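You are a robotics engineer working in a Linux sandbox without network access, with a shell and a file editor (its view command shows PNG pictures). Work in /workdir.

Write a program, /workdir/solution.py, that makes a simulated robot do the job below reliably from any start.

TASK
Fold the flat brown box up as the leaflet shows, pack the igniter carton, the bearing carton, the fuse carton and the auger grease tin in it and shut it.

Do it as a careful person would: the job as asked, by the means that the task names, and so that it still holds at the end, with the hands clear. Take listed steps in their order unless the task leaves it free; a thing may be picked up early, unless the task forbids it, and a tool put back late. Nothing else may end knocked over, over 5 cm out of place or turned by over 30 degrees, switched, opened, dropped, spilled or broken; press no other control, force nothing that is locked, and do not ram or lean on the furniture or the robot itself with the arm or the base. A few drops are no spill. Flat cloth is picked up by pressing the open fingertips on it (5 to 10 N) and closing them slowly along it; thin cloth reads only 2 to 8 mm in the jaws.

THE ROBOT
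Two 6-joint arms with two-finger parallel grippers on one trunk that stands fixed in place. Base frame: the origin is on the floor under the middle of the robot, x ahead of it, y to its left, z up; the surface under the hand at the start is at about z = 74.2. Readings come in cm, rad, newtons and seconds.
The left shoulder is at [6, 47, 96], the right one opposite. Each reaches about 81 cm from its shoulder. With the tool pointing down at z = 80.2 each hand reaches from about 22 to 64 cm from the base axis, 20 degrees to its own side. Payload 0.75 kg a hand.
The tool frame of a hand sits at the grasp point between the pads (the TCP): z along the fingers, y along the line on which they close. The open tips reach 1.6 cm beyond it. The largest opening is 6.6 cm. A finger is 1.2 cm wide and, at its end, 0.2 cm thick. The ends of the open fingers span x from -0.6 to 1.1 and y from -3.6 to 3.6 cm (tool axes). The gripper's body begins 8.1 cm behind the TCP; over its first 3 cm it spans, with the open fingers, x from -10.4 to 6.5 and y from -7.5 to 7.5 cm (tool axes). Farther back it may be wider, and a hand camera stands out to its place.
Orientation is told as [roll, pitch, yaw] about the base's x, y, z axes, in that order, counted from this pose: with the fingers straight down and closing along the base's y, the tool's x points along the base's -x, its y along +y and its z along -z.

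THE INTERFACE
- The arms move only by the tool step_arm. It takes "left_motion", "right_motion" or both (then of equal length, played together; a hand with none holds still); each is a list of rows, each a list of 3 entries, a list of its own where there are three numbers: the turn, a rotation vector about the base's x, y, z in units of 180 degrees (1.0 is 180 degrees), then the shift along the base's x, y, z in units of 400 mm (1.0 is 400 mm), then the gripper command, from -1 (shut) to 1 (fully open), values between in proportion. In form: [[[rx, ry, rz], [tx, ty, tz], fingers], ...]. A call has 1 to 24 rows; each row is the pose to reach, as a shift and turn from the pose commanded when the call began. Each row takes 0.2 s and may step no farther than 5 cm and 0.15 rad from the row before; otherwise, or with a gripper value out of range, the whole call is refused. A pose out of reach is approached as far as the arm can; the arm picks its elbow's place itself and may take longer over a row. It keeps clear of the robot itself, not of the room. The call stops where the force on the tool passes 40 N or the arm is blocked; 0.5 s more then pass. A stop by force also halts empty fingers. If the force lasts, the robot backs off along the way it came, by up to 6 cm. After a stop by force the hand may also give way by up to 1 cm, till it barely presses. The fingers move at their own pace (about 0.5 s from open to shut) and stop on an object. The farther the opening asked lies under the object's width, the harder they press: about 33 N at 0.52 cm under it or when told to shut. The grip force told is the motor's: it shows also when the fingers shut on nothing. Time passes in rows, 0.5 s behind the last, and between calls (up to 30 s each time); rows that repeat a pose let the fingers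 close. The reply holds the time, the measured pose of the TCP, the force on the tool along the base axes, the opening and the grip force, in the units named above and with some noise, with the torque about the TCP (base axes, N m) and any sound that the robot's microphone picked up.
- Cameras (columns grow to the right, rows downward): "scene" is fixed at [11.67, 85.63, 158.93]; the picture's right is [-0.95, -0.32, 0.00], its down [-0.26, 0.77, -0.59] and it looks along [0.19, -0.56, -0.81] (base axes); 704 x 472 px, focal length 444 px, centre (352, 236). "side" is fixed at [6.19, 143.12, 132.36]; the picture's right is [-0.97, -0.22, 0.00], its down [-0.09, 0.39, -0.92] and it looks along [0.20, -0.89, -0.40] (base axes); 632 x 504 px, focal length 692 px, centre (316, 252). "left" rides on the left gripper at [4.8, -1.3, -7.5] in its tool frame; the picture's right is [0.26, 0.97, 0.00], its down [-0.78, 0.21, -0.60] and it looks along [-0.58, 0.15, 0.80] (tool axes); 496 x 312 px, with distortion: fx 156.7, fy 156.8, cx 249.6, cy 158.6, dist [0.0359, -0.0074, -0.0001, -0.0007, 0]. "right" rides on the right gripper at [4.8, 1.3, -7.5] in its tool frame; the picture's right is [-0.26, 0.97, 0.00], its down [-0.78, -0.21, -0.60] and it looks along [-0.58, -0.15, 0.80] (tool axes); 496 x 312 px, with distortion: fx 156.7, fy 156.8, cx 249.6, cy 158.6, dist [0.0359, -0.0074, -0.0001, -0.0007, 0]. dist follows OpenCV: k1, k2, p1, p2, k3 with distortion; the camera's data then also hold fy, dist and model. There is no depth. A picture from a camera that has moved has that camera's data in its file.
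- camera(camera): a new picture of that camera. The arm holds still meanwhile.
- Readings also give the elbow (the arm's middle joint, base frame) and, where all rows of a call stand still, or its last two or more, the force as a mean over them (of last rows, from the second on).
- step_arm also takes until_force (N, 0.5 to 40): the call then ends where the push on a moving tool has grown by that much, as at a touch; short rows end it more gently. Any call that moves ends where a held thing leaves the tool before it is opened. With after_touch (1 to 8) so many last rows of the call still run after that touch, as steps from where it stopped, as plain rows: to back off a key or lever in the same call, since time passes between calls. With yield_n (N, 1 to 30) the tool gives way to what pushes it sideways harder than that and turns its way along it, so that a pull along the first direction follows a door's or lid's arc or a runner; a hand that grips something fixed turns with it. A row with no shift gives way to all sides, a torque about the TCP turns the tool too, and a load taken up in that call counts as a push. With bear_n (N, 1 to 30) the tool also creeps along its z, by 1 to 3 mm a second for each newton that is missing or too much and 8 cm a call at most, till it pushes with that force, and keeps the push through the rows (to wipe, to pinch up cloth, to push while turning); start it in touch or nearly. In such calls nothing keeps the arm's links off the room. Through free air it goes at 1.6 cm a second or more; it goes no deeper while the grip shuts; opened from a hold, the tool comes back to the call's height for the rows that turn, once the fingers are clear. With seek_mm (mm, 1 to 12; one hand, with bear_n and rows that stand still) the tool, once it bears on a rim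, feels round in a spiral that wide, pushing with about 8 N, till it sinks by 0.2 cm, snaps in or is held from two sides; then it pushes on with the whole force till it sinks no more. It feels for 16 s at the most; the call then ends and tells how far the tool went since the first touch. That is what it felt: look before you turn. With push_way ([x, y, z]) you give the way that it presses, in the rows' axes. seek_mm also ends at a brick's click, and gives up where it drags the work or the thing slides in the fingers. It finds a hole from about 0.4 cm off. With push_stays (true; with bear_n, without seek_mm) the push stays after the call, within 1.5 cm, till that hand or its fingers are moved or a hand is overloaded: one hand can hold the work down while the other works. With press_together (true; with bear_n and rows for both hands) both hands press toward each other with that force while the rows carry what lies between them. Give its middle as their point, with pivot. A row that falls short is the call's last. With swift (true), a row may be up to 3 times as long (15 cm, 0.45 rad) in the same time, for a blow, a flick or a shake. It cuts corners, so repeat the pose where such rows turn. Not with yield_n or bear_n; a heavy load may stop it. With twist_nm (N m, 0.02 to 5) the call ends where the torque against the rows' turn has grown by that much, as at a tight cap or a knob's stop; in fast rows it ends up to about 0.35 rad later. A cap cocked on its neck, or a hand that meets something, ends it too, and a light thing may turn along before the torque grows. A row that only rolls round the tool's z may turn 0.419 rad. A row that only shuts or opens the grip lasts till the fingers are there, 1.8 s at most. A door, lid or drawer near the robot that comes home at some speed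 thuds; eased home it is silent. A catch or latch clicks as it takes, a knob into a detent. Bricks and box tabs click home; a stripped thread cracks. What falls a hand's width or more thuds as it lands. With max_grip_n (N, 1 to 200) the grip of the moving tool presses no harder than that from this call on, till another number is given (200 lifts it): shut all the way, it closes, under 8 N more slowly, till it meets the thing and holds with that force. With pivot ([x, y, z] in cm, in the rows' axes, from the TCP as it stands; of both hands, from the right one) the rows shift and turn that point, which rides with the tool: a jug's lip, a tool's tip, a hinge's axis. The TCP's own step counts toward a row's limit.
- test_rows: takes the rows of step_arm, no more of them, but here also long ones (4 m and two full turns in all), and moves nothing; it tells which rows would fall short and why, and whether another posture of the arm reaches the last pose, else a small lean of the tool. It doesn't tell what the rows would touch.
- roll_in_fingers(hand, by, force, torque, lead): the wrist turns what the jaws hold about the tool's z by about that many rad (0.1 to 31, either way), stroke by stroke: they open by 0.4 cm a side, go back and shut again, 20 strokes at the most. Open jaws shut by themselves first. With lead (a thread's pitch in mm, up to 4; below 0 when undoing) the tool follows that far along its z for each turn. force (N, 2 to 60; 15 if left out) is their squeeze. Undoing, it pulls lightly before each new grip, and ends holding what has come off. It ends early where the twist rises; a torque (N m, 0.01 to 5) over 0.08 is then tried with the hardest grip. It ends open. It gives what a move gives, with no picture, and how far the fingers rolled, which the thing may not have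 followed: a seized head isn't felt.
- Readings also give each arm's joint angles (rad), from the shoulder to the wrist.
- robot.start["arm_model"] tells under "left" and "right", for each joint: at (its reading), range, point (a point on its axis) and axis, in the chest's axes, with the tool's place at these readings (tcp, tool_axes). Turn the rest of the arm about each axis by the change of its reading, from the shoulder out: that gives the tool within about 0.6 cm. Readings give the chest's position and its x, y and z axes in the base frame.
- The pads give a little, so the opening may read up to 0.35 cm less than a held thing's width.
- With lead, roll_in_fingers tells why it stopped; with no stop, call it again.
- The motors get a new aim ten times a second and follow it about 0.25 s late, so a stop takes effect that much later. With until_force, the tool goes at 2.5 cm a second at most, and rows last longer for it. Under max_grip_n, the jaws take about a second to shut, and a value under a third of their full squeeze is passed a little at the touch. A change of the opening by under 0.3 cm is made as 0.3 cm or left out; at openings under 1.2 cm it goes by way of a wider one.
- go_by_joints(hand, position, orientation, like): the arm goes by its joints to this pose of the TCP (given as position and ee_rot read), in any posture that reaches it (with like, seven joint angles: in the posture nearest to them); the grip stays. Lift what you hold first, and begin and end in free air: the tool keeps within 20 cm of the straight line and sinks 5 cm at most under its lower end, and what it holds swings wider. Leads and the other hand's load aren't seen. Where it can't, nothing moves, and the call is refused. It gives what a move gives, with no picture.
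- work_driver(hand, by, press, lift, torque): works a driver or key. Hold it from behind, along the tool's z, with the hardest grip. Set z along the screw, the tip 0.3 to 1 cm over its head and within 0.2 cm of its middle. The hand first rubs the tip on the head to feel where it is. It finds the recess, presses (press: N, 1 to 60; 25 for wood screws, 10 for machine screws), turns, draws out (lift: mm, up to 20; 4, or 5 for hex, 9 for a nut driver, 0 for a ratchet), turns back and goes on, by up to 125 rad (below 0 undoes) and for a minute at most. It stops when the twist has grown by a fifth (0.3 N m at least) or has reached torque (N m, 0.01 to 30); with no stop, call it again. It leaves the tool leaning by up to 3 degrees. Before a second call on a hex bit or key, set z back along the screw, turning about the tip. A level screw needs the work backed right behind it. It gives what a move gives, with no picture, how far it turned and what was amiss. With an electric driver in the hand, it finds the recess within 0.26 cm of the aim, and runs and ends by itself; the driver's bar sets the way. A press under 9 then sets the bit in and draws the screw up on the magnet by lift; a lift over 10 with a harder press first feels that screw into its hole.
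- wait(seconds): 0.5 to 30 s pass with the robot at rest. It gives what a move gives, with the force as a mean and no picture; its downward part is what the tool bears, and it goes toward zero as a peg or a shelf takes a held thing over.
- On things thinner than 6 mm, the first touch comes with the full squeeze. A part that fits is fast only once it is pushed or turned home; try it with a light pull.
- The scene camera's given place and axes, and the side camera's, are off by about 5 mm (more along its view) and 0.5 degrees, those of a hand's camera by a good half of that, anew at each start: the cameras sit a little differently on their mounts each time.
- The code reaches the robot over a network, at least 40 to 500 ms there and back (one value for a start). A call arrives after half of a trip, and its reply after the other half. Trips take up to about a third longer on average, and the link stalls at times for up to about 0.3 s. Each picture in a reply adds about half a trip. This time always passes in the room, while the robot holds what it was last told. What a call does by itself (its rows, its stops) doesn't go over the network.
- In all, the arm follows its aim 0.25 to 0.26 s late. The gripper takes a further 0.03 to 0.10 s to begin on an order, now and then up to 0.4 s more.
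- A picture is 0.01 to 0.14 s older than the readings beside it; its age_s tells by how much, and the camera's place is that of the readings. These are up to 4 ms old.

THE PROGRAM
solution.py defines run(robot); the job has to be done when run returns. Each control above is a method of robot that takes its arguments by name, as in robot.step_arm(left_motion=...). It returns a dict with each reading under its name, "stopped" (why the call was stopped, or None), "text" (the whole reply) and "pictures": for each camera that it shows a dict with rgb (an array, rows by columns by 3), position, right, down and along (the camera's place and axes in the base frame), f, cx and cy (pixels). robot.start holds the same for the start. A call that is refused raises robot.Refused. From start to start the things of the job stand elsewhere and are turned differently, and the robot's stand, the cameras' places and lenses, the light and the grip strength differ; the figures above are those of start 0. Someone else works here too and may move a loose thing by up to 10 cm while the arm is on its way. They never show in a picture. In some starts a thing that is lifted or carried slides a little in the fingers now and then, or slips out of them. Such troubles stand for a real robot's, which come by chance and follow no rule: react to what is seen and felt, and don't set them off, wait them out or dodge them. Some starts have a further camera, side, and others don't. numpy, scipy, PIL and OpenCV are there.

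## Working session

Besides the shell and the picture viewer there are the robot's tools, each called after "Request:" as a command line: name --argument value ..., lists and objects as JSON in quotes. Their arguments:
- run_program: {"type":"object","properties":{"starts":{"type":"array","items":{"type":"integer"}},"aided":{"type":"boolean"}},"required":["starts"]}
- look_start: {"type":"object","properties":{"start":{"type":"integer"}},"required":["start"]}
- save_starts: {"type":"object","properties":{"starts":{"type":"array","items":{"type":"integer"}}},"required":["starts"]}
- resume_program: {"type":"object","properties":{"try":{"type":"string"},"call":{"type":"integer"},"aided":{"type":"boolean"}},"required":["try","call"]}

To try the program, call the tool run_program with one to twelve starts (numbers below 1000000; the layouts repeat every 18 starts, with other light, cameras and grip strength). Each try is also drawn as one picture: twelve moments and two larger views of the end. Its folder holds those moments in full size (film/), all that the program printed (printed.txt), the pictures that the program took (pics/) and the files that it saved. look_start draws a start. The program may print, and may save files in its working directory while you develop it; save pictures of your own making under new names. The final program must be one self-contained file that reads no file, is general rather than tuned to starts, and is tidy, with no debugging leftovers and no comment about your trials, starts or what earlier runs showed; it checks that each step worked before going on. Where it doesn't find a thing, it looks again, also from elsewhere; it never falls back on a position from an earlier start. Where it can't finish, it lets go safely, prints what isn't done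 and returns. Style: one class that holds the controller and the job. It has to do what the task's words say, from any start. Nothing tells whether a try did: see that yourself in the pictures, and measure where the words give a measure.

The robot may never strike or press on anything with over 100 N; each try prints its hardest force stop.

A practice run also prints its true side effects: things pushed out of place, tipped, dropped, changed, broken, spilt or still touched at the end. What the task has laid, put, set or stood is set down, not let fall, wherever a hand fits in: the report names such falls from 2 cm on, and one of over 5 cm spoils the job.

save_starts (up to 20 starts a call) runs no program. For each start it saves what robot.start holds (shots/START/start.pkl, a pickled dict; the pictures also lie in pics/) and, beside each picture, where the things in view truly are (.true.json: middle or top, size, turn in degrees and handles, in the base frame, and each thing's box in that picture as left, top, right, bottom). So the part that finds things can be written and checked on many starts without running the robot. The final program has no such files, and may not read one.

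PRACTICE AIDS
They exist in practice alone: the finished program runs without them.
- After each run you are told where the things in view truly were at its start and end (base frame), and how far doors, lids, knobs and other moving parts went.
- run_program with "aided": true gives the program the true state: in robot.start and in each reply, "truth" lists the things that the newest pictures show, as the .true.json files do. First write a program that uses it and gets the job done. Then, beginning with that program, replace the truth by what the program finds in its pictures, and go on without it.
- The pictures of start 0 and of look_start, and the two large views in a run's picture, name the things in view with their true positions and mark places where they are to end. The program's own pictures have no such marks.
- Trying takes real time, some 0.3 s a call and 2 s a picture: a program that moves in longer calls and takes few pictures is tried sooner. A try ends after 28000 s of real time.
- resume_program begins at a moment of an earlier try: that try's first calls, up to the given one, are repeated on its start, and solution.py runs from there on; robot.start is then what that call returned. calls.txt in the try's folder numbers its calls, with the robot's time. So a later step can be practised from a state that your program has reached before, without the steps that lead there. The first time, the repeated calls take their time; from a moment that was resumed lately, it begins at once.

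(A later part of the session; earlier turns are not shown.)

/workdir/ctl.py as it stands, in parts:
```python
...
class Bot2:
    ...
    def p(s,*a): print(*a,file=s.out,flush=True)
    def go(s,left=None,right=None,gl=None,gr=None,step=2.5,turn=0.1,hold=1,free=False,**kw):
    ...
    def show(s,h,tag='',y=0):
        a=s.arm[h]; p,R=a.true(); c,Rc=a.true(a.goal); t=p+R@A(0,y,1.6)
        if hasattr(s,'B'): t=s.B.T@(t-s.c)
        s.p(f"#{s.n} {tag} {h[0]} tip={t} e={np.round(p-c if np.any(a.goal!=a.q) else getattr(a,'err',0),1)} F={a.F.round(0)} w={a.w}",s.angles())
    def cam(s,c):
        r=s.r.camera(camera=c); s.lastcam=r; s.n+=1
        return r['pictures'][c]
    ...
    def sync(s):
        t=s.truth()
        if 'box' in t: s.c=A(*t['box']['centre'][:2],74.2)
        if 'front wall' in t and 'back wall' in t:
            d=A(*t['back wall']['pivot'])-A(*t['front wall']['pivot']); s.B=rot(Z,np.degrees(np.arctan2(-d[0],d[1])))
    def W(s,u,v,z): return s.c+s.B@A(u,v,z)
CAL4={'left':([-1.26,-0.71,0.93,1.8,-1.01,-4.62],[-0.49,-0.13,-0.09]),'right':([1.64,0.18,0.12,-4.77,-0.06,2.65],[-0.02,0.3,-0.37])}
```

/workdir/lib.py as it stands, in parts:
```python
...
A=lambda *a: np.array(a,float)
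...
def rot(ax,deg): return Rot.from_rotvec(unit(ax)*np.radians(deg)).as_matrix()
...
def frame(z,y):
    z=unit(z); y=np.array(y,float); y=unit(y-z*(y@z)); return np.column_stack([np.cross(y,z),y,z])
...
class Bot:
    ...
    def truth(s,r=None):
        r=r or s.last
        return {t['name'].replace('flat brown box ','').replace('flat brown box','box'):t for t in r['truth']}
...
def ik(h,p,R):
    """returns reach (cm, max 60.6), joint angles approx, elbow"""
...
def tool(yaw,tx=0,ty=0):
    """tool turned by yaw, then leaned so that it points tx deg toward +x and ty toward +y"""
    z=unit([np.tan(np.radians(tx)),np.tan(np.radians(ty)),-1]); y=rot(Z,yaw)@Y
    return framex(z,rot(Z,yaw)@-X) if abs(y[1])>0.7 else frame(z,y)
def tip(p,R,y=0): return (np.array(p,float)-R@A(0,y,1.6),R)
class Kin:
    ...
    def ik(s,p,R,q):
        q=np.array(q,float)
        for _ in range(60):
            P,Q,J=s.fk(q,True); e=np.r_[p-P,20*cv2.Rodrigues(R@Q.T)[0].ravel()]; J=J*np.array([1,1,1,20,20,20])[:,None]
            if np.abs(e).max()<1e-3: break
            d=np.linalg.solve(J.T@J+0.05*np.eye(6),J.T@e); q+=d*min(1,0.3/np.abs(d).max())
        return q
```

```bash
cd /workdir && ls && cat lib.py && cat ctl.py && cat solution.py
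```

```text
__pycache__
cal0.py
ctl.py
fits.pkl
geo.py
lib.py
mont.py
pics
plot.py
runs
shots
solution.py
start0
summ.py
sysid.py
t.py
vis0.py
import numpy as np, cv2, pickle
from scipy.spatial.transform import Rotation as Rot
np.set_printoptions(precision=2,suppress=True,linewidth=200)
R0=np.diag([-1.,1,-1])
A=lambda *a: np.array(a,float)
def unit(v): v=np.array(v,float); return v/np.linalg.norm(v)
def rot(ax,deg): return Rot.from_rotvec(unit(ax)*np.radians(deg)).as_matrix()
X,Y,Z=np.eye(3)
def frame(z,y):
    z=unit(z); y=np.array(y,float); y=unit(y-z*(y@z)); return np.column_stack([np.cross(y,z),y,z])
def framex(z,x):
    z=unit(z); x=np.array(x,float); x=unit(x-z*(x@z)); return np.column_stack([x,np.cross(z,x),z])
class Bot:
    def __init__(s,robot):
        s.r=robot; s.last=robot.start; s.cmd={}; s.g={}; s.log=[]
        for h in('left','right'):
            s.cmd[h]=s.pose(h); s.g[h]=1 if s.last[h+'_grip_width']>3 else -1
    def pose(s,h):
        return np.array(s.last[h+'_position']),Rot.from_euler('xyz',s.last[h+'_ee_rot']).as_matrix()@R0
    def force(s,h): return np.array(s.last[h+'_ft_force'])
    def dense(s,h,way,step,turn):
        p0,Ra=s.cmd[h]; out=[]
        for p,R in way:
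            rv=Rot.from_matrix(R@Ra.T).as_rotvec(); d=np.array(p)-p0
            n=int(max(np.linalg.norm(d)/step,np.linalg.norm(rv)/turn)-1e-6)+1
            out+=[(p0+d*k/n,Rot.from_rotvec(rv*k/n).as_matrix()@Ra) for k in range(1,n+1)]
            p0,Ra=np.array(p,float),R
        return out
    def go(s,left=None,right=None,gl=None,gr=None,step=3,turn=0.13,hold=0,**kw):
        ways={h:s.dense(h,w if isinstance(w,list) else [w],step,turn) for h,w in(('left',left),('right',right)) if w is not None}
        for h,g in(('left',gl),('right',gr)):
            if g is not None:
                s.g[h]=g
                ways.setdefault(h,[s.cmd[h]])
        n=max(len(w) for w in ways.values())+hold
        for h in ways: ways[h]+=[ways[h][-1]]*(n-len(ways[h]))
        for i in range(0,n,24):
            args={}
            for h,w in ways.items():
                p0,Ra=s.cmd[h]
                args[h+'_motion']=[[(Rot.from_matrix(R@Ra.T).as_rotvec()/np.pi).tolist(),((p-p0)/40).tolist(),float(s.g[h])] for p,R in w[i:i+24]]
            s.last=s.r.step_arm(**args,**kw); s.log.append({k:v for k,v in s.last.items() if k!='pictures'})
            for h,w in ways.items(): s.cmd[h]=w[i:i+24][-1]
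            extra=[l for l in s.last['text'].split('\n') if not l.startswith(('left_','right_','chest','clock','left joints','right joints'))]
            if extra: print('   >>',extra)
            if s.last['stopped']:
                print('   STOP',s.last['stopped'])
                for h in ways: s.cmd[h]=s.pose(h)
                break
        return s.last
    def show(s,h,tag=''):
        p,R=s.pose(h); c,Rc=s.cmd[h]
        print(f"{tag} t={s.last['clock']} {h[0]} p={p} err={p-c} rerr={np.degrees(Rot.from_matrix(R@Rc.T).as_rotvec()).round(1)} F={s.force(h)} w={s.last[h+'_grip_width']}")
    def cam(s,c):
        r=s.r.camera(camera=c); s.lastcam=r
        return r['pictures'][c]
    def truth(s,r=None):
        r=r or s.last
        return {t['name'].replace('flat brown box ','').replace('flat brown box','box'):t for t in r['truth']}
    def angles(s,r=None):
        t=s.truth(r)
        o={n:v['now'] for n,v in t.items() if 'now' in v and abs(v['now'])>0.5}
        if 'box' in t: o['box']=(t['box']['centre'],t['box']['yaw'],t['box']['tilt'])
        return o
def proj(p,W):
    d=np.asarray(W,float)-p['position']; z=d@p['along']; x=d@p['right']/z; y=d@p['down']/z
    if 'dist' in p:
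        k1,k2,p1,p2,k3=p['dist']; r=np.minimum(x*x+y*y,5); q=1+k1*r+k2*r*r+k3*r**3
        x,y=x*q+2*p1*x*y+p2*(r+2*x*x),y*q+p1*(r+2*y*y)+2*p2*x*y
    return np.stack([x*p['f']+p['cx'],y*p.get('fy',p['f'])+p['cy']],-1)
def load(f):
    import json
    p={k:(np.array(v) if isinstance(v,list) else v) for k,v in json.load(open(f[:-4]+'.json')).items()}
    p['rgb']=cv2.imread(f)[:,:,::-1].copy(); return p
def warp(p,W):
    uv=proj(p,W).astype('f4'); return cv2.remap(p['rgb'],uv[...,0],uv[...,1],cv2.INTER_CUBIC)
def ik(h,p,R):
    """returns reach (cm, max 60.6), joint angles approx, elbow"""
    S=A(6,47 if h=='left' else -47,96); W=np.array(p)-19.97*R[:,2]; d=W-S
    az=np.arctan2(d[1],d[0]); r=np.hypot(d[0],d[1]); D=np.linalg.norm(d)
    c=np.clip((30.6**2+D*D-30.02**2)/(2*30.6*D),-1,1); e=np.arctan2(d[2],r)+np.arccos(c)
    rad=A(np.cos(az),np.sin(az),0); El=S+30.6*(np.cos(e)*rad+np.sin(e)*Z)
    f=unit(W-El); n=np.cross(Z,rad); up=np.cross(f,n); z=R[:,2]
    j5=np.arccos(np.clip(f@z,-1,1)); j4=np.arctan2(z@n,-z@up)
    ax=unit(np.cross(f,z)); j6=np.arctan2(np.cross(ax,R[:,1])@z,ax@R[:,1])
    return dict(D=round(D,1),j4=round(np.degrees(j4)),j5=round(np.degrees(j5)),j6=round(np.degrees(j6)),W=W.round(1),El=El.round(1))
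def tool(yaw,tx=0,ty=0):
    """tool turned by yaw, then leaned so that it points tx deg toward +x and ty toward +y"""
    z=unit([np.tan(np.radians(tx)),np.tan(np.radians(ty)),-1]); y=rot(Z,yaw)@Y
    return framex(z,rot(Z,yaw)@-X) if abs(y[1])>0.7 else frame(z,y)
def tip(p,R,y=0): return (np.array(p,float)-R@A(0,y,1.6),R)
class Kin:
    def __init__(s,m,chest=(0,0,96)):
        k=[0,1,3,4,5,6]; s.k=k
        s.at=np.array(m['at'])[k]; s.pt=np.array(m['point'])[k]+chest; s.ax=np.array([unit(m['axis'][i]) for i in k])
        s.tcp=np.array(m['tcp'])+chest; s.R=Rot.from_matrix(np.array(m['tool_axes']).T).as_matrix(); s.range=np.array(m['range'])[k]
    def fk(s,q,jac=False):
        R=np.eye(3); t=np.zeros(3); ax=[];pt=[]
        for a,p,d in zip(s.ax,s.pt,np.array(q)-s.at):
            ax.append(R@a); pt.append(R@p+t)
            Q=cv2.Rodrigues(a*d)[0]; t=t+R@(p-Q@p); R=R@Q
        P=R@s.tcp+t
        if jac: return P,R@s.R,np.vstack([np.cross(ax,P-np.array(pt)).T,np.array(ax).T])
        return P,R@s.R
    def ik(s,p,R,q):
        q=np.array(q,float)
        for _ in range(60):
            P,Q,J=s.fk(q,True); e=np.r_[p-P,20*cv2.Rodrigues(R@Q.T)[0].ravel()]; J=J*np.array([1,1,1,20,20,20])[:,None]
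            if np.abs(e).max()<1e-3: break
            d=np.linalg.solve(J.T@J+0.05*np.eye(6),J.T@e); q+=d*min(1,0.3/np.abs(d).max())
        return q
from lib import *
rv=lambda R: cv2.Rodrigues(R)[0].ravel()
ex=lambda v: cv2.Rodrigues(np.array(v,float))[0]
KP=A(180,280,280,60,110,20)
class Arm:
    def __init__(s,h,st):
        s.h=h; s.K=Kin(st['arm_model'][h]); s.off=np.zeros(6); s.push=np.zeros(3); s.at=np.zeros(3); s.shift=np.zeros(3); s.read(st)
        p,R=s.K.fk(s.q); s.cmd=(p+[0,0,1.0],R); s.goal=s.q.copy(); s.slack=np.zeros(6); s.bias=np.zeros(6); s.g=1 if st[h+'_grip_width']>3 else -1
        s.P=np.diag(np.r_[[.5]*3,[.02]*3,np.radians([.15,.5,.4,.2,.2,.2])]**2)
    def read(s,r):
        s.q=np.array(r[s.h+'_joint angles'])[s.K.k]; s.F=np.array(r[s.h+'_ft_force']); s.w=r[s.h+'_grip_width']
    def true(s,q=None):
        p,R=s.K.fk((s.q if q is None else q)+s.off); return p+s.shift,R
    def solve(s,p,R,q): return s.K.ik(np.array(p)-s.shift,R,q+s.off)-s.off
    def lag(s,q,slack):
        p,R=s.K.fk(q); sh=s.K.pt[1]; r=lambda x: np.hypot(*(x-sh)[:2])
        G=0.09*30.6*np.sin(q[1]+0.197)+0.043*r(p-20*R[:,2])+0.093*r(p-11*R[:,2])
        return s.bias+np.radians(A(0,-0.15*G,-0.3,0,0.1,0)+slack*A(.15,0.13*G,.48,.18,.22,.17))
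    def plan(s,way,step,turn):
        p0,Ra=s.true(s.goal); q=s.goal; out=[]
        for p,R in way:
            w=rv(R@Ra.T); d=np.array(p)-p0; n=int(max(np.linalg.norm(d)/step,np.linalg.norm(w)/turn))+1
            for k in range(1,n+1):
                q=s.solve(p0+d*k/n,ex(w*k/n)@Ra,q); out.append(q)
            p0,Ra=np.array(p,float),R
        Q=np.array(out); bad=((Q<s.K.range[:,0]+0.02)|(Q>s.K.range[:,1]-0.02)).any(1)|(np.abs(Q[:,4])<0.1)|(Q[:,2]<0.4)
        if bad.any(): s.log('   !! joints',s.h,np.degrees(Q[bad][-1]).round(0))
        return out
    def aims(s,qs):
        out=[]
        for q in qs:
            s.slack=np.clip(s.slack+(q-s.goal)/0.002,-1,1); s.goal=q
            p,R,J=s.K.fk(q+s.off,True); tau=J.T@np.r_[s.push/100,np.cross(R@s.at/100,s.push)]
            out.append(s.K.fk(q+s.lag(q,s.slack)+tau/KP))
        return out
    def learn(s,moved):
        qc=s.K.ik(*s.cmd,s.q); p,R,J=s.K.fk(qc,True); J[3:]=R.T@J[3:]
        H=np.hstack([-np.linalg.inv(J),np.eye(6)]); e=qc-s.q-s.lag(s.q,s.slack)
        sd=np.radians(A(.1,.25,.25,.2,.2,.2))*np.where(moved,1,A(2,6,3,2,2,2))
        s.P+=np.diag(np.r_[[.02]*3,[.0005]*3,np.radians([.05,.15,.15,.1,.1,.1])]**2)
        Kg=s.P@H.T@np.linalg.inv(H@s.P@H.T+np.diag(sd**2)); x=Kg@e; s.P=(np.eye(12)-Kg@H)@s.P
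        s.cmd=(s.cmd[0]+x[:3],s.cmd[1]@ex(x[3:6])); s.bias=s.bias+x[6:]
class Bot2:
    def __init__(s,robot,cal=None):
        s.r=robot; s.last=robot.start; s.arm={h:Arm(h,robot.start) for h in('left','right')}; s.out=open('log.txt','w'); s.n=0
        for a in s.arm.values(): a.log=s.p
        for h,(o,sh) in (cal or {}).items(): s.arm[h].off=np.radians(o); s.arm[h].shift=A(*sh)
    def p(s,*a): print(*a,file=s.out,flush=True)
    def go(s,left=None,right=None,gl=None,gr=None,step=2.5,turn=0.1,hold=1,free=False,**kw):
        qs={h:s.arm[h].plan(w if isinstance(w,list) else [w],step,turn) for h,w in(('left',left),('right',right)) if w is not None}
        for h,g in(('left',gl),('right',gr)):
            if g is not None: s.arm[h].g=g; qs.setdefault(h,[s.arm[h].goal])
        n=max(len(w) for w in qs.values()); q0={h:s.arm[h].q for h in qs}
        aims={h:s.arm[h].aims(w+[w[-1]]*(n+hold-len(w))) for h,w in qs.items()}
        rows={h:[] for h in qs}; prev={h:s.arm[h].cmd for h in qs}
        for i in range(n+hold):
            m=max(int(max(np.linalg.norm(aims[h][i][0]-prev[h][0])/4.9,np.linalg.norm(rv(aims[h][i][1]@prev[h][1].T))/0.147))+1 for h in qs)
            for h in qs:
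                (p0,Ra),(p,R)=prev[h],aims[h][i]
                rows[h]+=[(p0+(p-p0)*k/m,ex(rv(R@Ra.T)*k/m)@Ra) for k in range(1,m+1)]; prev[h]=(p,R)
        for i in range(0,len(rows[h]),24):
            args={h+'_motion':[[(rv(R@s.arm[h].cmd[1].T)/np.pi).tolist(),((p-s.arm[h].cmd[0])/40).tolist(),float(s.arm[h].g)] for p,R in w[i:i+24]] for h,w in rows.items()}
            s.last=s.r.step_arm(**args,**kw); s.n+=1
            for a in s.arm.values(): a.read(s.last)
            for h,w in rows.items(): s.arm[h].cmd=w[i:i+24][-1]
            extra=[l for l in s.last['text'].split('\n') if not l.startswith(("stops so","left_",'right_','chest','clock','left joints','right joints'))]
            if extra: s.p('   >>',extra)
            if s.last['stopped']:
                s.p('   STOP',s.last['stopped'])
                for h in rows: a=s.arm[h]; a.cmd=a.K.fk(a.q); a.goal=a.q; a.P[:6,:6]+=np.diag([1]*3+[.001]*3)
                return s.last
        for h in qs:
            if (free is True or free==h) and 'reach' not in s.last['text']:
                a=s.arm[h]; a.err=a.true()[0]-a.true(a.goal)[0]; a.learn((np.abs(a.slack)>0.99)&((a.q-q0[h])*a.slack>0.004)); a.goal=a.q
        return s.last
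    def show(s,h,tag='',y=0):
        a=s.arm[h]; p,R=a.true(); c,Rc=a.true(a.goal); t=p+R@A(0,y,1.6)
        if hasattr(s,'B'): t=s.B.T@(t-s.c)
        s.p(f"#{s.n} {tag} {h[0]} tip={t} e={np.round(p-c if np.any(a.goal!=a.q) else getattr(a,'err',0),1)} F={a.F.round(0)} w={a.w}",s.angles())
    def cam(s,c):
        r=s.r.camera(camera=c); s.lastcam=r; s.n+=1
        return r['pictures'][c]
    truth=Bot.truth
    def angles(s,r=None):
        t=s.truth(r)
        o=' '.join(f"{''.join(w[0] for w in n.split()).upper()}={v['now']:.0f}" for n,v in sorted(t.items()) if 'now' in v and abs(v['now'])>0.5)
        bx=f" box={t['box']['centre']},{t['box']['yaw']},{t['box']['tilt']}" if 'box' in t else ''
        if bx!=getattr(s,'bx',0): o+=bx; s.bx=bx
        return o
    def sync(s):
        t=s.truth()
        if 'box' in t: s.c=A(*t['box']['centre'][:2],74.2)
        if 'front wall' in t and 'back wall' in t:
            d=A(*t['back wall']['pivot'])-A(*t['front wall']['pivot']); s.B=rot(Z,np.degrees(np.arctan2(-d[0],d[1])))
    def W(s,u,v,z): return s.c+s.B@A(u,v,z)
CAL4={'left':([-1.26,-0.71,0.93,1.8,-1.01,-4.62],[-0.49,-0.13,-0.09]),'right':([1.64,0.18,0.12,-4.77,-0.06,2.65],[-0.02,0.3,-0.37])}
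import sys; sys.path.insert(0,'/workdir')
from ctl import *
def run(robot):
    b=Bot2(robot,CAL4); b.c=A(36.32,9.42,74.2); b.B=B=rot(Z,3.45); W=b.W; L=b.arm['left']; Rt=b.arm['right']
    v=1; w=3.3
    Rr=B@tool(90,0,28); Rl=B@tool(-90,-12,-30)
    corner=lambda p,R,y=0,x=0.6: (p-R@A(x,y,1.6),R)
    for z in (6,2,0.8):
        b.go(right=corner(W(-6,v,z+.3),Rr),left=corner(W(15.8,v,z),Rl,w/2),gl=0,gr=-1,free=True)
    b.show('left','hover',w/2)
    Rt.at=A(.6,0,1.6); Rt.push=A(0,0,-20); L.at=A(.6,w/2,1.6); L.push=A(0,0,-3)
    b.go(right=corner(W(-6,v,.3),Rr),left=corner(W(15.8,v,0),Rl,w/2)); b.show('right','press'); b.show('left','press',w/2); b.sync()
    arc=lambda a,r: corner(W(10.15+r*np.cos(np.radians(a)),v,r*np.sin(np.radians(a))),Rl,w/2)
    b.go(left=arc(0,4.9),step=0.4); b.show('left','edge',w/2)
    N=14; Rt.push=B@A(N*.5,0,-20); L.push=B@A(-N,0,-2); b.go(left=arc(0,4.9),right=corner(W(-6,v,.3),Rr)); b.show('left','N',w/2); b.show('right')
    b.cam('left')
    for a in(5,10,15,20,25,30,40,50):
        L.push=B@(-N*A(np.cos(np.radians(a)),0,np.sin(np.radians(a)))+min(a/3,4)*A(-np.sin(np.radians(a)),0,np.cos(np.radians(a))))
        b.go(left=arc(a,4.9),step=0.3); b.show('left',a,w/2)
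        if b.truth()['right side']['now']<a/3: break
    b.cam('left')
    L.push=A(0,0,0); Rt.push=A(0,0,-20); b.go(left=arc(a,6.5),right=corner(W(-6,v,.3),Rr)); b.show('left','off',w/2)
    b.last=robot.wait(seconds=10); b.show('left','wait')
```

View /workdir/start0/pics/000_scene.png

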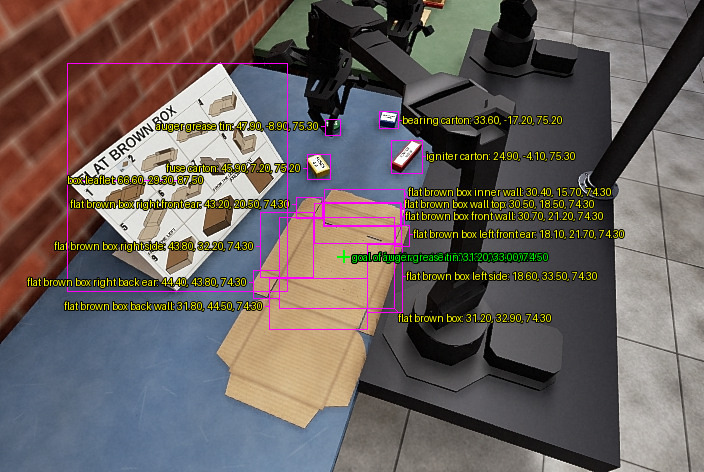

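```bash
cd /workdir && cat runs/009*/solution.py 2>/dev/null | head -40; ls runs runs/010*; cat > solution.py <<'EOF'
import sys; sys.path.insert(0,'/workdir')
from ctl import *
def run(robot):
    b=Bot2(robot,CAL4); b.c=A(36.32,9.42,74.2); b.B=B=rot(Z,3.45); W=b.W; L=b.arm['left']; Rt=b.arm['right']
    v=3
    R=B@tool(-90,0,-15); w=6.6
    for z in (6,2,0.8):
        b.go(left=tip(W(9.0,v,z),R,-w/2),gl=1,free=True)
    b.show('left','hover',-w/2)
    L.at=A(0,-w/2,1.6); L.push=A(0,0,-22)
    b.go(left=tip(W(9.0,v,.2),R,-w/2)); b.show('left','press',-w/2)
    w=6.0
    b.go(left=tip(W(9.0,v,.2),R,-w/2),gl=-1,max_grip_n=14,hold=6); b.show('left','grip',-w/2)
    for t in (5,10,15,20,25,30,35,40):
        Rr=rot(B@Y,-t)@R
        b.go(left=tip(W(9.0,v,.2),Rr,-w/2),turn=0.04); b.show('left',t,-w/2)
        if b.truth()['right side']['now']<t/2: break
    b.cam('left'); b.cam('side')
    L.push=A(0,0,0)
    b.go(left=tip(W(9.0,v,.8),Rr,-w/2),gl=1,max_grip_n=200,hold=3); b.show('left','open',-w/2)
    b.go(left=[tip(W(9.0,v,8),Rr,-w/2),tip(W(9.0,v,10),R,-w/2)]); b.show('left','up',-w/2)
    b.last=robot.wait(seconds=10); b.show('left','wait')
EOF
```

```text
import sys; sys.path.insert(0,'/workdir')
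from ctl import *
def run(robot):
    b=Bot2(robot,CAL4); b.c=A(36.32,9.42,74.2); b.B=B=rot(Z,3.45); W=b.W; L=b.arm['left']; Rt=b.arm['right']
    Rr=B@tool(90,0,45); b.go(right=tip(W(13,-14,5),Rr),gr=1)
    v=5; w=6.6
    def pose(phi,w,u0=9.0,z=0.3):
        R=b.B@rot(Y,-phi)@tool(-90); return tip(W(u0,v,z),R,-w/2)
    for N,tops in((10,(3,6,10,15,25)),(10,(25,)),(18,(25,))):
        b.sync(); L.push=A(0,0,0)
        for z in (6,2,0.8): b.go(left=pose(-2.5,w,z=z),gl=1,free=True)
        L.at=A(0,-3.3,1.6); L.push=A(0,0,-18); b.go(left=pose(-2.5,w),hold=2); b.show('left','press',-3.3)
        b.go(left=pose(-2.5,6.1),gl=-1,max_grip_n=N,hold=5); b.show('left','squeeze',-L.w/2); b.p(b.last['left_grip_force'])
        ww=L.w
        for phi in tops:
            b.go(left=pose(phi,ww),turn=0.05); b.show('left',phi,-L.w/2)
            if L.w<4: break
        b.cam('left'); b.cam('right')
        L.push=A(0,0,0); b.go(left=pose(phi,ww,z=0.6),gl=1,hold=3); b.show('left','open')
        b.last=robot.wait(seconds=10); b.show('left','wait')
        b.go(left=pose(phi,w,z=6))
        if b.truth().get('right side',{}).get('now',0)>3: break
runs:
002_start0
003_start4
004_start4
005_start4
006_start4
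007_start4
008_start4
009_start4
010_start4

runs/010_start4:
calls.txt
film
film.png
log.txt
pics
printed.txt
solution.py
```

Request:
run_program --starts '[4]' --aided true

```text
start 4: the program ran to its end; ended at 27 s after 11 calls; force stops 0; side effects: none; picture: runs/011_start4/film.png
truly, at the start (base frame, cm): flat brown box middle [36.3, 9.4, 74.3], turned 3.0 degrees; igniter carton middle [39.6, -16.9, 75.3], turned -72.0 degrees; flat brown box inside top [36.3, 9.5, 74.5], turned 3.0 degrees; bearing carton middle [51.0, -24.7, 75.2], turned 140.0 degrees; fuse carton middle [36.7, -28.7, 75.2], turned -78.0 degrees; auger grease tin middle [53.1, -12.3, 75.3], turned -42.0 degrees; flat brown box front wall middle [37.0, -2.2, 74.3], turned to -0.0 degrees (shut 90.0, open 0.0); flat brown box left side middle [23.7, 8.6, 74.3], turned to 0.0 degrees (shut 90.0, open 0.0); flat brown box wall top middle [37.2, -5.0, 74.3], turned to -0.0 degrees (shut 90.0, open 0.0); flat brown box left front ear middle [24.5, -3.1, 74.3], turned to -0.0 degrees (shut 90.0, open 0.0); flat brown box back wall middle [35.7, 21.0, 74.3], turned to -0.0 degrees (shut 90.0, open 0.0); flat brown box right side middle [48.9, 10.1, 74.3], turned to 0.0 degrees (shut 90.0, open 0.0); flat brown box inner wall middle [37.4, -7.8, 74.3], turned to 0.0 degrees (shut 90.0, open 0.0); flat brown box right front ear middle [49.6, -1.6, 74.3], turned to -0.0 degrees (shut 90.0, open 0.0); flat brown box left back ear middle [23.1, 20.2, 74.3], turned to 0.0 degrees (shut 90.0, open 0.0); flat brown box right back ear middle [48.2, 21.7, 74.3], turned to 0.0 degrees (shut 90.0, open 0.0)
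truly, at the end (base frame, cm): flat brown box middle [36.3, 9.4, 74.4], turned 4.0 degrees; igniter carton middle [39.6, -16.9, 75.3], turned -72.0 degrees; flat brown box inside top [36.3, 9.6, 74.5], turned 4.0 degrees; bearing carton middle [51.0, -24.7, 75.2], turned 140.0 degrees; fuse carton middle [36.7, -28.7, 75.2], turned -78.0 degrees; auger grease tin middle [53.1, -12.3, 75.3], turned -42.0 degrees; flat brown box right side middle [48.9, 10.4, 74.4], turned to 0.0 degrees (shut 90.0, open 0.0); flat brown box right back ear middle [48.0, 21.9, 74.4], turned to 0.1 degrees (shut 90.0, open 0.0); flat brown box right front ear middle [49.7, -1.4, 74.4], turned to 0.1 degrees (shut 90.0, open 0.0); flat brown box back wall middle [35.4, 21.0, 74.3], turned to -0.0 degrees (shut 90.0, open 0.0); flat brown box front wall middle [37.1, -2.2, 74.4], turned to 0.1 degrees (shut 90.0, open 0.0); flat brown box right lid wing middle [46.1, 33.3, 74.4], turned to 0.0 degrees (shut 90.0, open 0.0); flat brown box wall top middle [37.3, -5.0, 74.4], turned to -0.0 degrees (shut 90.0, open 0.0); flat brown box lid middle [34.6, 32.1, 74.3], turned to 0.0 degrees (shut 90.0, open 0.0); flat brown box inner wall middle [37.5, -7.7, 74.4], turned to -0.0 degrees (shut 90.0, open 0.0); box leaflet middle [76.3, 11.2, 87.5], turned -80.0 degrees
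truly, parts that move: flat brown box front wall turns from 90 (shut) to 0 (open) degrees: -0 at the start, -0 to 0.1 on the way, 0.1 at the end; flat brown box left side turns from 90 (shut) to 0 (open) degrees: 0 at the start, 0 to 0 on the way, 0 at the end; flat brown box wall top turns from 90 (shut) to 0 (open) degrees: -0 at the start, -0 to -0 on the way, -0 at the end; flat brown box left front ear turns from 90 (shut) to 0 (open) degrees: -0 at the start, -0 to -0 on the way, -0 at the end; flat brown box back wall turns from 90 (shut) to 0 (open) degrees: -0 at the start, -0 to -0 on the way, -0 at the end; flat brown box right side turns from 90 (shut) to 0 (open) degrees: 0 at the start, 0 to 0 on the way, 0 at the end; flat brown box inner wall turns from 90 (shut) to 0 (open) degrees: 0 at the start, 0 to 0 on the way, -0 at the end; flat brown box right front ear turns from 90 (shut) to 0 (open) degrees: -0 at the start, -0 to 0.1 on the way, 0.1 at the end
```

```bash
cd /workdir && cat $(ls -d runs/* | tail -1)/log.txt
```

```text
#3 hover l tip=[8.9  2.95 0.77] e=[-0.1 -0.1 -0. ] F=[ 1. -1.  1.] w=6.59  box=[36.3, 9.4, 74.3],3.0,0
#4 press l tip=[8.88 3.04 0.56] e=[-0.1  0.   0.4] F=[-1.  1. 34.] w=6.59 
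#5 grip l tip=[8.82 2.93 0.53] e=[-0.2 -0.1  0.4] F=[-3. -0. 22.] w=5.05  box=[36.5, 9.3, 74.3],3.0,0
#6 5 l tip=[8.3  2.91 0.4 ] e=[-0.7 -0.2  0.2] F=[-4.  0. 19.] w=2.3  box=[37.1, 9.3, 74.3],4.0,0
#9 open l tip=[8.7  3.23 0.69] e=[-0.3  0.2 -0.1] F=[-2.  1. -1.] w=6.59  box=[36.3, 9.4, 74.4],4.0,0
#10 up l tip=[8.95 3.07 9.91] e=[-0.1  0.1 -0.1] F=[-5.  4.  1.] w=6.59 
#10 wait l tip=[11.95  3.06  9.91] e=[-0.1  0.1 -0.1] F=[-5.  4.  1.] w=6.59 
```

```bash
cd /workdir && cat > solution.py <<'EOF'
import sys; sys.path.insert(0,'/workdir')
from ctl import *
def run(robot):
    b=Bot2(robot,CAL4); b.c=A(36.32,9.42,74.2); b.B=B=rot(Z,3.45); W=b.W; L=b.arm['left']; Rt=b.arm['right']
    v=4
    def pose(t,w,z=.3): return tip(W(9.0,v,z),b.B@rot(Y,-t)@tool(-90,0,-10),-w/2)
    def up(N):
        w=6.6
        for z in (6,2,0.8): b.go(left=pose(-3,w,z),gl=1,free=True,max_grip_n=200)
        b.show('left','hover',-w/2)
        L.at=A(0,-w/2,1.6); L.push=A(0,0,-22)
        b.go(left=pose(-3,w)); b.show('left','press',-w/2)
        w=6.0
        b.go(left=pose(-3,w),gl=-1,max_grip_n=N,hold=6); b.show('left','grip',-L.w/2)
        for t in (5,10,15,20,25,30,35,40):
            b.go(left=pose(t,w),turn=0.04); b.show('left',t,-L.w/2)
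            if b.truth()['right side']['now']<t/2: break
        b.cam('left')
        L.push=A(0,0,0)
        b.go(left=pose(t,w,.8),gl=1,max_grip_n=200,hold=3); b.show('left','open',-w/2)
        b.go(left=[pose(t,w,8),pose(0,w,10)]); b.show('left','up',-w/2)
        b.last=robot.wait(seconds=10); b.show('left','wait'); b.sync()
        return b.truth()['right side']['now']
    for N in (14,17,20):
        if up(N)>5: break
EOF
```

```text
(no output)
```

Request:
run_program --starts '[4]' --aided true

```text
start 4: the program ran to its end; ended at 86 s after 34 calls; force stops 0; side effects: none; picture: runs/012_start4/film.png
truly, at the start (base frame, cm): flat brown box middle [36.3, 9.4, 74.3], turned 3.0 degrees; igniter carton middle [39.6, -16.9, 75.3], turned -72.0 degrees; flat brown box inside top [36.3, 9.5, 74.5], turned 3.0 degrees; bearing carton middle [51.0, -24.7, 75.2], turned 140.0 degrees; fuse carton middle [36.7, -28.7, 75.2], turned -78.0 degrees; auger grease tin middle [53.1, -12.3, 75.3], turned -42.0 degrees; flat brown box front wall middle [37.0, -2.2, 74.3], turned to -0.0 degrees (shut 90.0, open 0.0); flat brown box left side middle [23.7, 8.6, 74.3], turned to 0.0 degrees (shut 90.0, open 0.0); flat brown box wall top middle [37.2, -5.0, 74.3], turned to -0.0 degrees (shut 90.0, open 0.0); flat brown box left front ear middle [24.5, -3.1, 74.3], turned to -0.0 degrees (shut 90.0, open 0.0); flat brown box back wall middle [35.7, 21.0, 74.3], turned to -0.0 degrees (shut 90.0, open 0.0); flat brown box right side middle [48.9, 10.1, 74.3], turned to 0.0 degrees (shut 90.0, open 0.0); flat brown box inner wall middle [37.4, -7.8, 74.3], turned to 0.0 degrees (shut 90.0, open 0.0); flat brown box right front ear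 middle [49.6, -1.6, 74.3], turned to -0.0 degrees (shut 90.0, open 0.0); flat brown box left back ear middle [23.1, 20.2, 74.3], turned to 0.0 degrees (shut 90.0, open 0.0); flat brown box right back ear middle [48.2, 21.7, 74.3], turned to 0.0 degrees (shut 90.0, open 0.0)
truly, at the end (base frame, cm): flat brown box middle [28.5, 8.9, 74.3], turned 7.0 degrees; igniter carton middle [39.6, -16.9, 75.3], turned -72.0 degrees; flat brown box inside top [28.5, 9.1, 74.5], turned 7.0 degrees; bearing carton middle [51.0, -24.7, 75.2], turned 140.0 degrees; fuse carton middle [36.7, -28.7, 75.2], turned -78.0 degrees; auger grease tin middle [53.1, -12.3, 75.3], turned -42.0 degrees; flat brown box right side middle [41.0, 10.5, 74.4], turned to 0.0 degrees (shut 90.0, open 0.0); flat brown box right back ear middle [39.6, 21.9, 74.4], turned to 0.4 degrees (shut 90.0, open 0.0); flat brown box right front ear middle [42.5, -1.2, 74.4], turned to 0.1 degrees (shut 90.0, open 0.0); flat brown box back wall middle [27.1, 20.4, 74.4], turned to 0.0 degrees (shut 90.0, open 0.0); flat brown box right lid wing middle [37.2, 33.2, 74.4], turned to 0.0 degrees (shut 90.0, open 0.0); flat brown box front wall middle [29.9, -2.6, 74.4], turned to 0.0 degrees (shut 90.0, open 0.0); flat brown box wall top middle [30.3, -5.4, 74.4], turned to -0.0 degrees (shut 90.0, open 0.0); flat brown box lid middle [25.7, 31.5, 74.4], turned to -0.0 degrees (shut 90.0, open 0.0); flat brown box inner wall middle [30.6, -8.1, 74.4], turned to 0.0 degrees (shut 90.0, open 0.0); box leaflet middle [76.3, 11.2, 87.5], turned -80.0 degrees
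truly, parts that move: flat brown box front wall turns from 90 (shut) to 0 (open) degrees: -0 at the start, -0 to -0 on the way, 0 at the end; flat brown box left side turns from 90 (shut) to 0 (open) degrees: 0 at the start, 0 to 0 on the way, -0 at the end; flat brown box wall top turns from 90 (shut) to 0 (open) degrees: -0 at the start, -0 to -0 on the way, -0 at the end; flat brown box left front ear turns from 90 (shut) to 0 (open) degrees: -0 at the start, -0 to -0 on the way, -0 at the end; flat brown box back wall turns from 90 (shut) to 0 (open) degrees: -0 at the start, -0 to -0 on the way, 0 at the end; flat brown box right side turns from 90 (shut) to 0 (open) degrees: 0 at the start, 0 to 12.8 on the way, 0 at the end; flat brown box inner wall turns from 90 (shut) to 0 (open) degrees: 0 at the start, 0 to 0 on the way, 0 at the end; flat brown box right front ear turns from 90 (shut) to 0 (open) degrees: -0 at the start, -0 to 0.1 on the way, 0.1 at the end
```

```bash
cd /workdir && cat $(ls -d runs/* | tail -1)/log.txt
```

```text
#3 hover l tip=[8.74 4.03 0.72] e=[-0.2  0.  -0.1] F=[-1. -0.  1.] w=6.59  box=[36.3, 9.4, 74.3],3.0,0
#4 press l tip=[8.98 4.03 0.54] e=[-0.   0.   0.2] F=[-9.  4. 32.] w=6.4 
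#5 grip l tip=[9.73 4.14 0.47] e=[0.3 0.2 0.2] F=[ 4. -1. 12.] w=5.22  box=[36.4, 9.4, 74.3],4.0,0
#6 5 l tip=[9.91 4.12 0.56] e=[0.3 0.1 0.2] F=[ 8. -5. 12.] w=4.83 RS=8 box=[36.2, 9.4, 74.3],4.0,0
#7 10 l tip=[9.9  4.13 0.59] e=[0.2 0.1 0.2] F=[10. -5. 11.] w=4.68 RS=12 box=[36.1, 9.5, 74.3],4.0,0
#8 15 l tip=[10.22  4.21  0.56] e=[-0.6  0.2 -0.2] F=[-2. -1. 10.] w=2.16  box=[36.2, 9.5, 74.3],4.0,0
#10 open l tip=[8.62 4.41 0.65] e=[-0.4  0.4 -0.2] F=[-0.  2. -2.] w=6.59  box=[34.5, 9.5, 74.4],3.0,0
#11 up l tip=[9.09 3.96 9.95] e=[ 0.1 -0.  -0. ] F=[-6.  3. -0.] w=6.59 
#11 wait l tip=[12.09  3.94  9.95] e=[ 0.1 -0.  -0. ] F=[-6.  3. -0.] w=6.59 
#14 hover l tip=[8.89 3.97 0.84] e=[-0.1 -0.1  0. ] F=[-5.  3.  1.] w=6.59 
#15 press l tip=[9.   3.99 0.54] e=[-0.  -0.   0.3] F=[-7.  3. 28.] w=6.44 
#16 grip l tip=[10.06  4.15  0.55] e=[0.2 0.2 0.3] F=[ 9. -4. 12.] w=4.27 RS=1 box=[33.9, 9.7, 74.3],3.0,0
#17 5 l tip=[10.    4.23  0.55] e=[0.1 0.2 0.2] F=[ 8. -4. 12.] w=4.26 RS=8
#18 10 l tip=[9.98 4.18 0.66] e=[0.1 0.2 0.2] F=[ 8. -5. 12.] w=4.26 RS=13
#19 15 l tip=[11.06  4.44  0.56] e=[-0.8  0.4 -0.5] F=[ 2. -3.  2.] w=0.0  box=[34.5, 9.8, 74.3],3.0,0
#21 open l tip=[8.73 4.54 0.66] e=[-0.3  0.5 -0.1] F=[-0.  1. -1.] w=6.59  box=[32.7, 9.3, 74.4],6.0,0
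#22 up l tip=[8.82 4.14 9.97] e=[-0.2  0.1 -0. ] F=[-5.  4. -1.] w=6.59 
#22 wait l tip=[11.82  4.14  9.97] e=[-0.2  0.1 -0. ] F=[-5.  4. -1.] w=6.59 
#25 hover l tip=[8.8  3.99 0.79] e=[-0.2 -0.  -0. ] F=[-4.  4.  2.] w=6.59 
#26 press l tip=[8.91 4.09 0.48] e=[-0.1  0.   0.2] F=[-10.   6.  25.] w=6.47 
#27 grip l tip=[11.21  4.26  0.54] e=[0.4 0.3 0.4] F=[ 4. -2.  6.] w=2.59  box=[31.4, 9.4, 74.3],5.0,0
#28 5 l tip=[12.41  4.32  0.55] e=[ 0.4  0.4 -0. ] F=[ 8. -4. 10.] w=0.0  box=[30.8, 9.4, 74.4],5.0,0
#30 open l tip=[8.82 4.42 0.62] e=[-0.2  0.4 -0.2] F=[ 0. -0. -2.] w=6.59  box=[28.5, 8.9, 74.3],7.0,0
#31 up l tip=[8.96 4.12 9.7 ] e=[-0.   0.1 -0.3] F=[-4.  2. -1.] w=6.59 
#31 wait l tip=[11.96  4.11  9.68] e=[-0.   0.1 -0.3] F=[-4.  2. -1.] w=6.59 
```

```bash
cd /workdir && cat > solution.py <<'EOF'
import sys; sys.path.insert(0,'/workdir')
from ctl import *
cs=lambda a:(np.cos(np.radians(a)),np.sin(np.radians(a)))
def run(robot):
    b=Bot2(robot,CAL4); b.c=A(36.32,9.42,74.2); b.B=B=rot(Z,3.45); W=b.W; L=b.arm['left']; Rt=b.arm['right']
    def low(p,R,y):
        x=0.6*np.sign(-R[2,0]) if abs(R[2,0])>0.05 else 0
        return p-R@A(x,y,1.6),R
    # pinch hand: tool y along -u for yaw 90
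    def pinch(t,w,z=.3,u=9.0): return low(W(u,-6,z),b.B@rot(Y,-t)@tool(90,0,35),w/2)
    r,s=30,45
    zz=cs(s)[0]*A(-cs(r)[1],0,-cs(r)[0])+cs(s)[1]*A(0,-1,0); n=A(-cs(r)[0],0,cs(r)[1])
    Rw=frame(zz,-n)
    def wedge(u,z): return low(W(u,5,z),b.B@Rw,3.3)
    b.p(ik('left',*wedge(16,0)),ik('right',*pinch(0,6.6)))
    for z in (6,2,0.8): b.go(right=pinch(-2.5,6.6,z),left=wedge(16.2,z-.4),gl=1,gr=1,free=True)
    b.show('right','hover',3.3); b.show('left','hover',3.3)
    Rt.at=A(0,3.3,1.6); Rt.push=A(0,0,-20); L.at=A(0,3.3,1.6); L.push=A(0,0,-2)
    b.go(right=pinch(-2.5,6.6),left=wedge(15.8,0)); b.show('right','press',3.3); b.show('left','press',3.3)
    b.go(right=pinch(-2.5,6.1),gr=-1,max_grip_n=9,hold=5); b.show('right','grip',Rt.w/2); w=Rt.w
    b.go(right=pinch(6,w),turn=0.05); b.show('right','lift',Rt.w/2)
    L.push=A(0,0,0)
    b.go(left=wedge(14.6,0.1),step=0.5); b.show('left','in',3.3)
    b.cam('left'); b.cam('right')
    b.go(right=pinch(6,6.6),gr=1,hold=2); b.show('right','open',3.3)
    arc=lambda a,r=4.2: wedge(10.15+r*cs(a)[0]+.15*cs(a)[1],.15+r*cs(a)[1]-.15*cs(a)[0])
    for a in (10,20,35,50,65):
        b.go(left=arc(a),right=pinch(0,6.6),step=0.5); b.show('left',a,3.3)
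    b.go(left=arc(20,6)); b.show('left','rel',3.3)
    Rt.push=A(0,0,0); b.go(right=pinch(0,6.6,7)); b.go(right=pinch(0,6.6,7,-3),free=True); b.sync()
    hold=lambda z: low(W(1,-5,z),b.B@tool(90,0,35),0)
    b.go(right=hold(1),gr=-1,free=True); Rt.at=A(0,0,1.6); Rt.push=A(0,0,-20); b.go(right=hold(.3)); b.show('right','hold')
    b.go(left=arc(20))
    a0=20
    for a in (80,95,110,125,140,155):
        b.go(left=[arc(x) for x in range(a0,a+1,5)],step=0.6); b.show('left',a,3.3)
        a0=a-50
        b.go(left=[arc(x) for x in range(a,a0-1,-10)],step=1); b.show('left','rel',3.3)
        b.last=robot.wait(seconds=15); b.show('left','wait',3.3); b.sync()
    b.cam('side'); b.cam('left')
EOF
```

```text
(no output)
```

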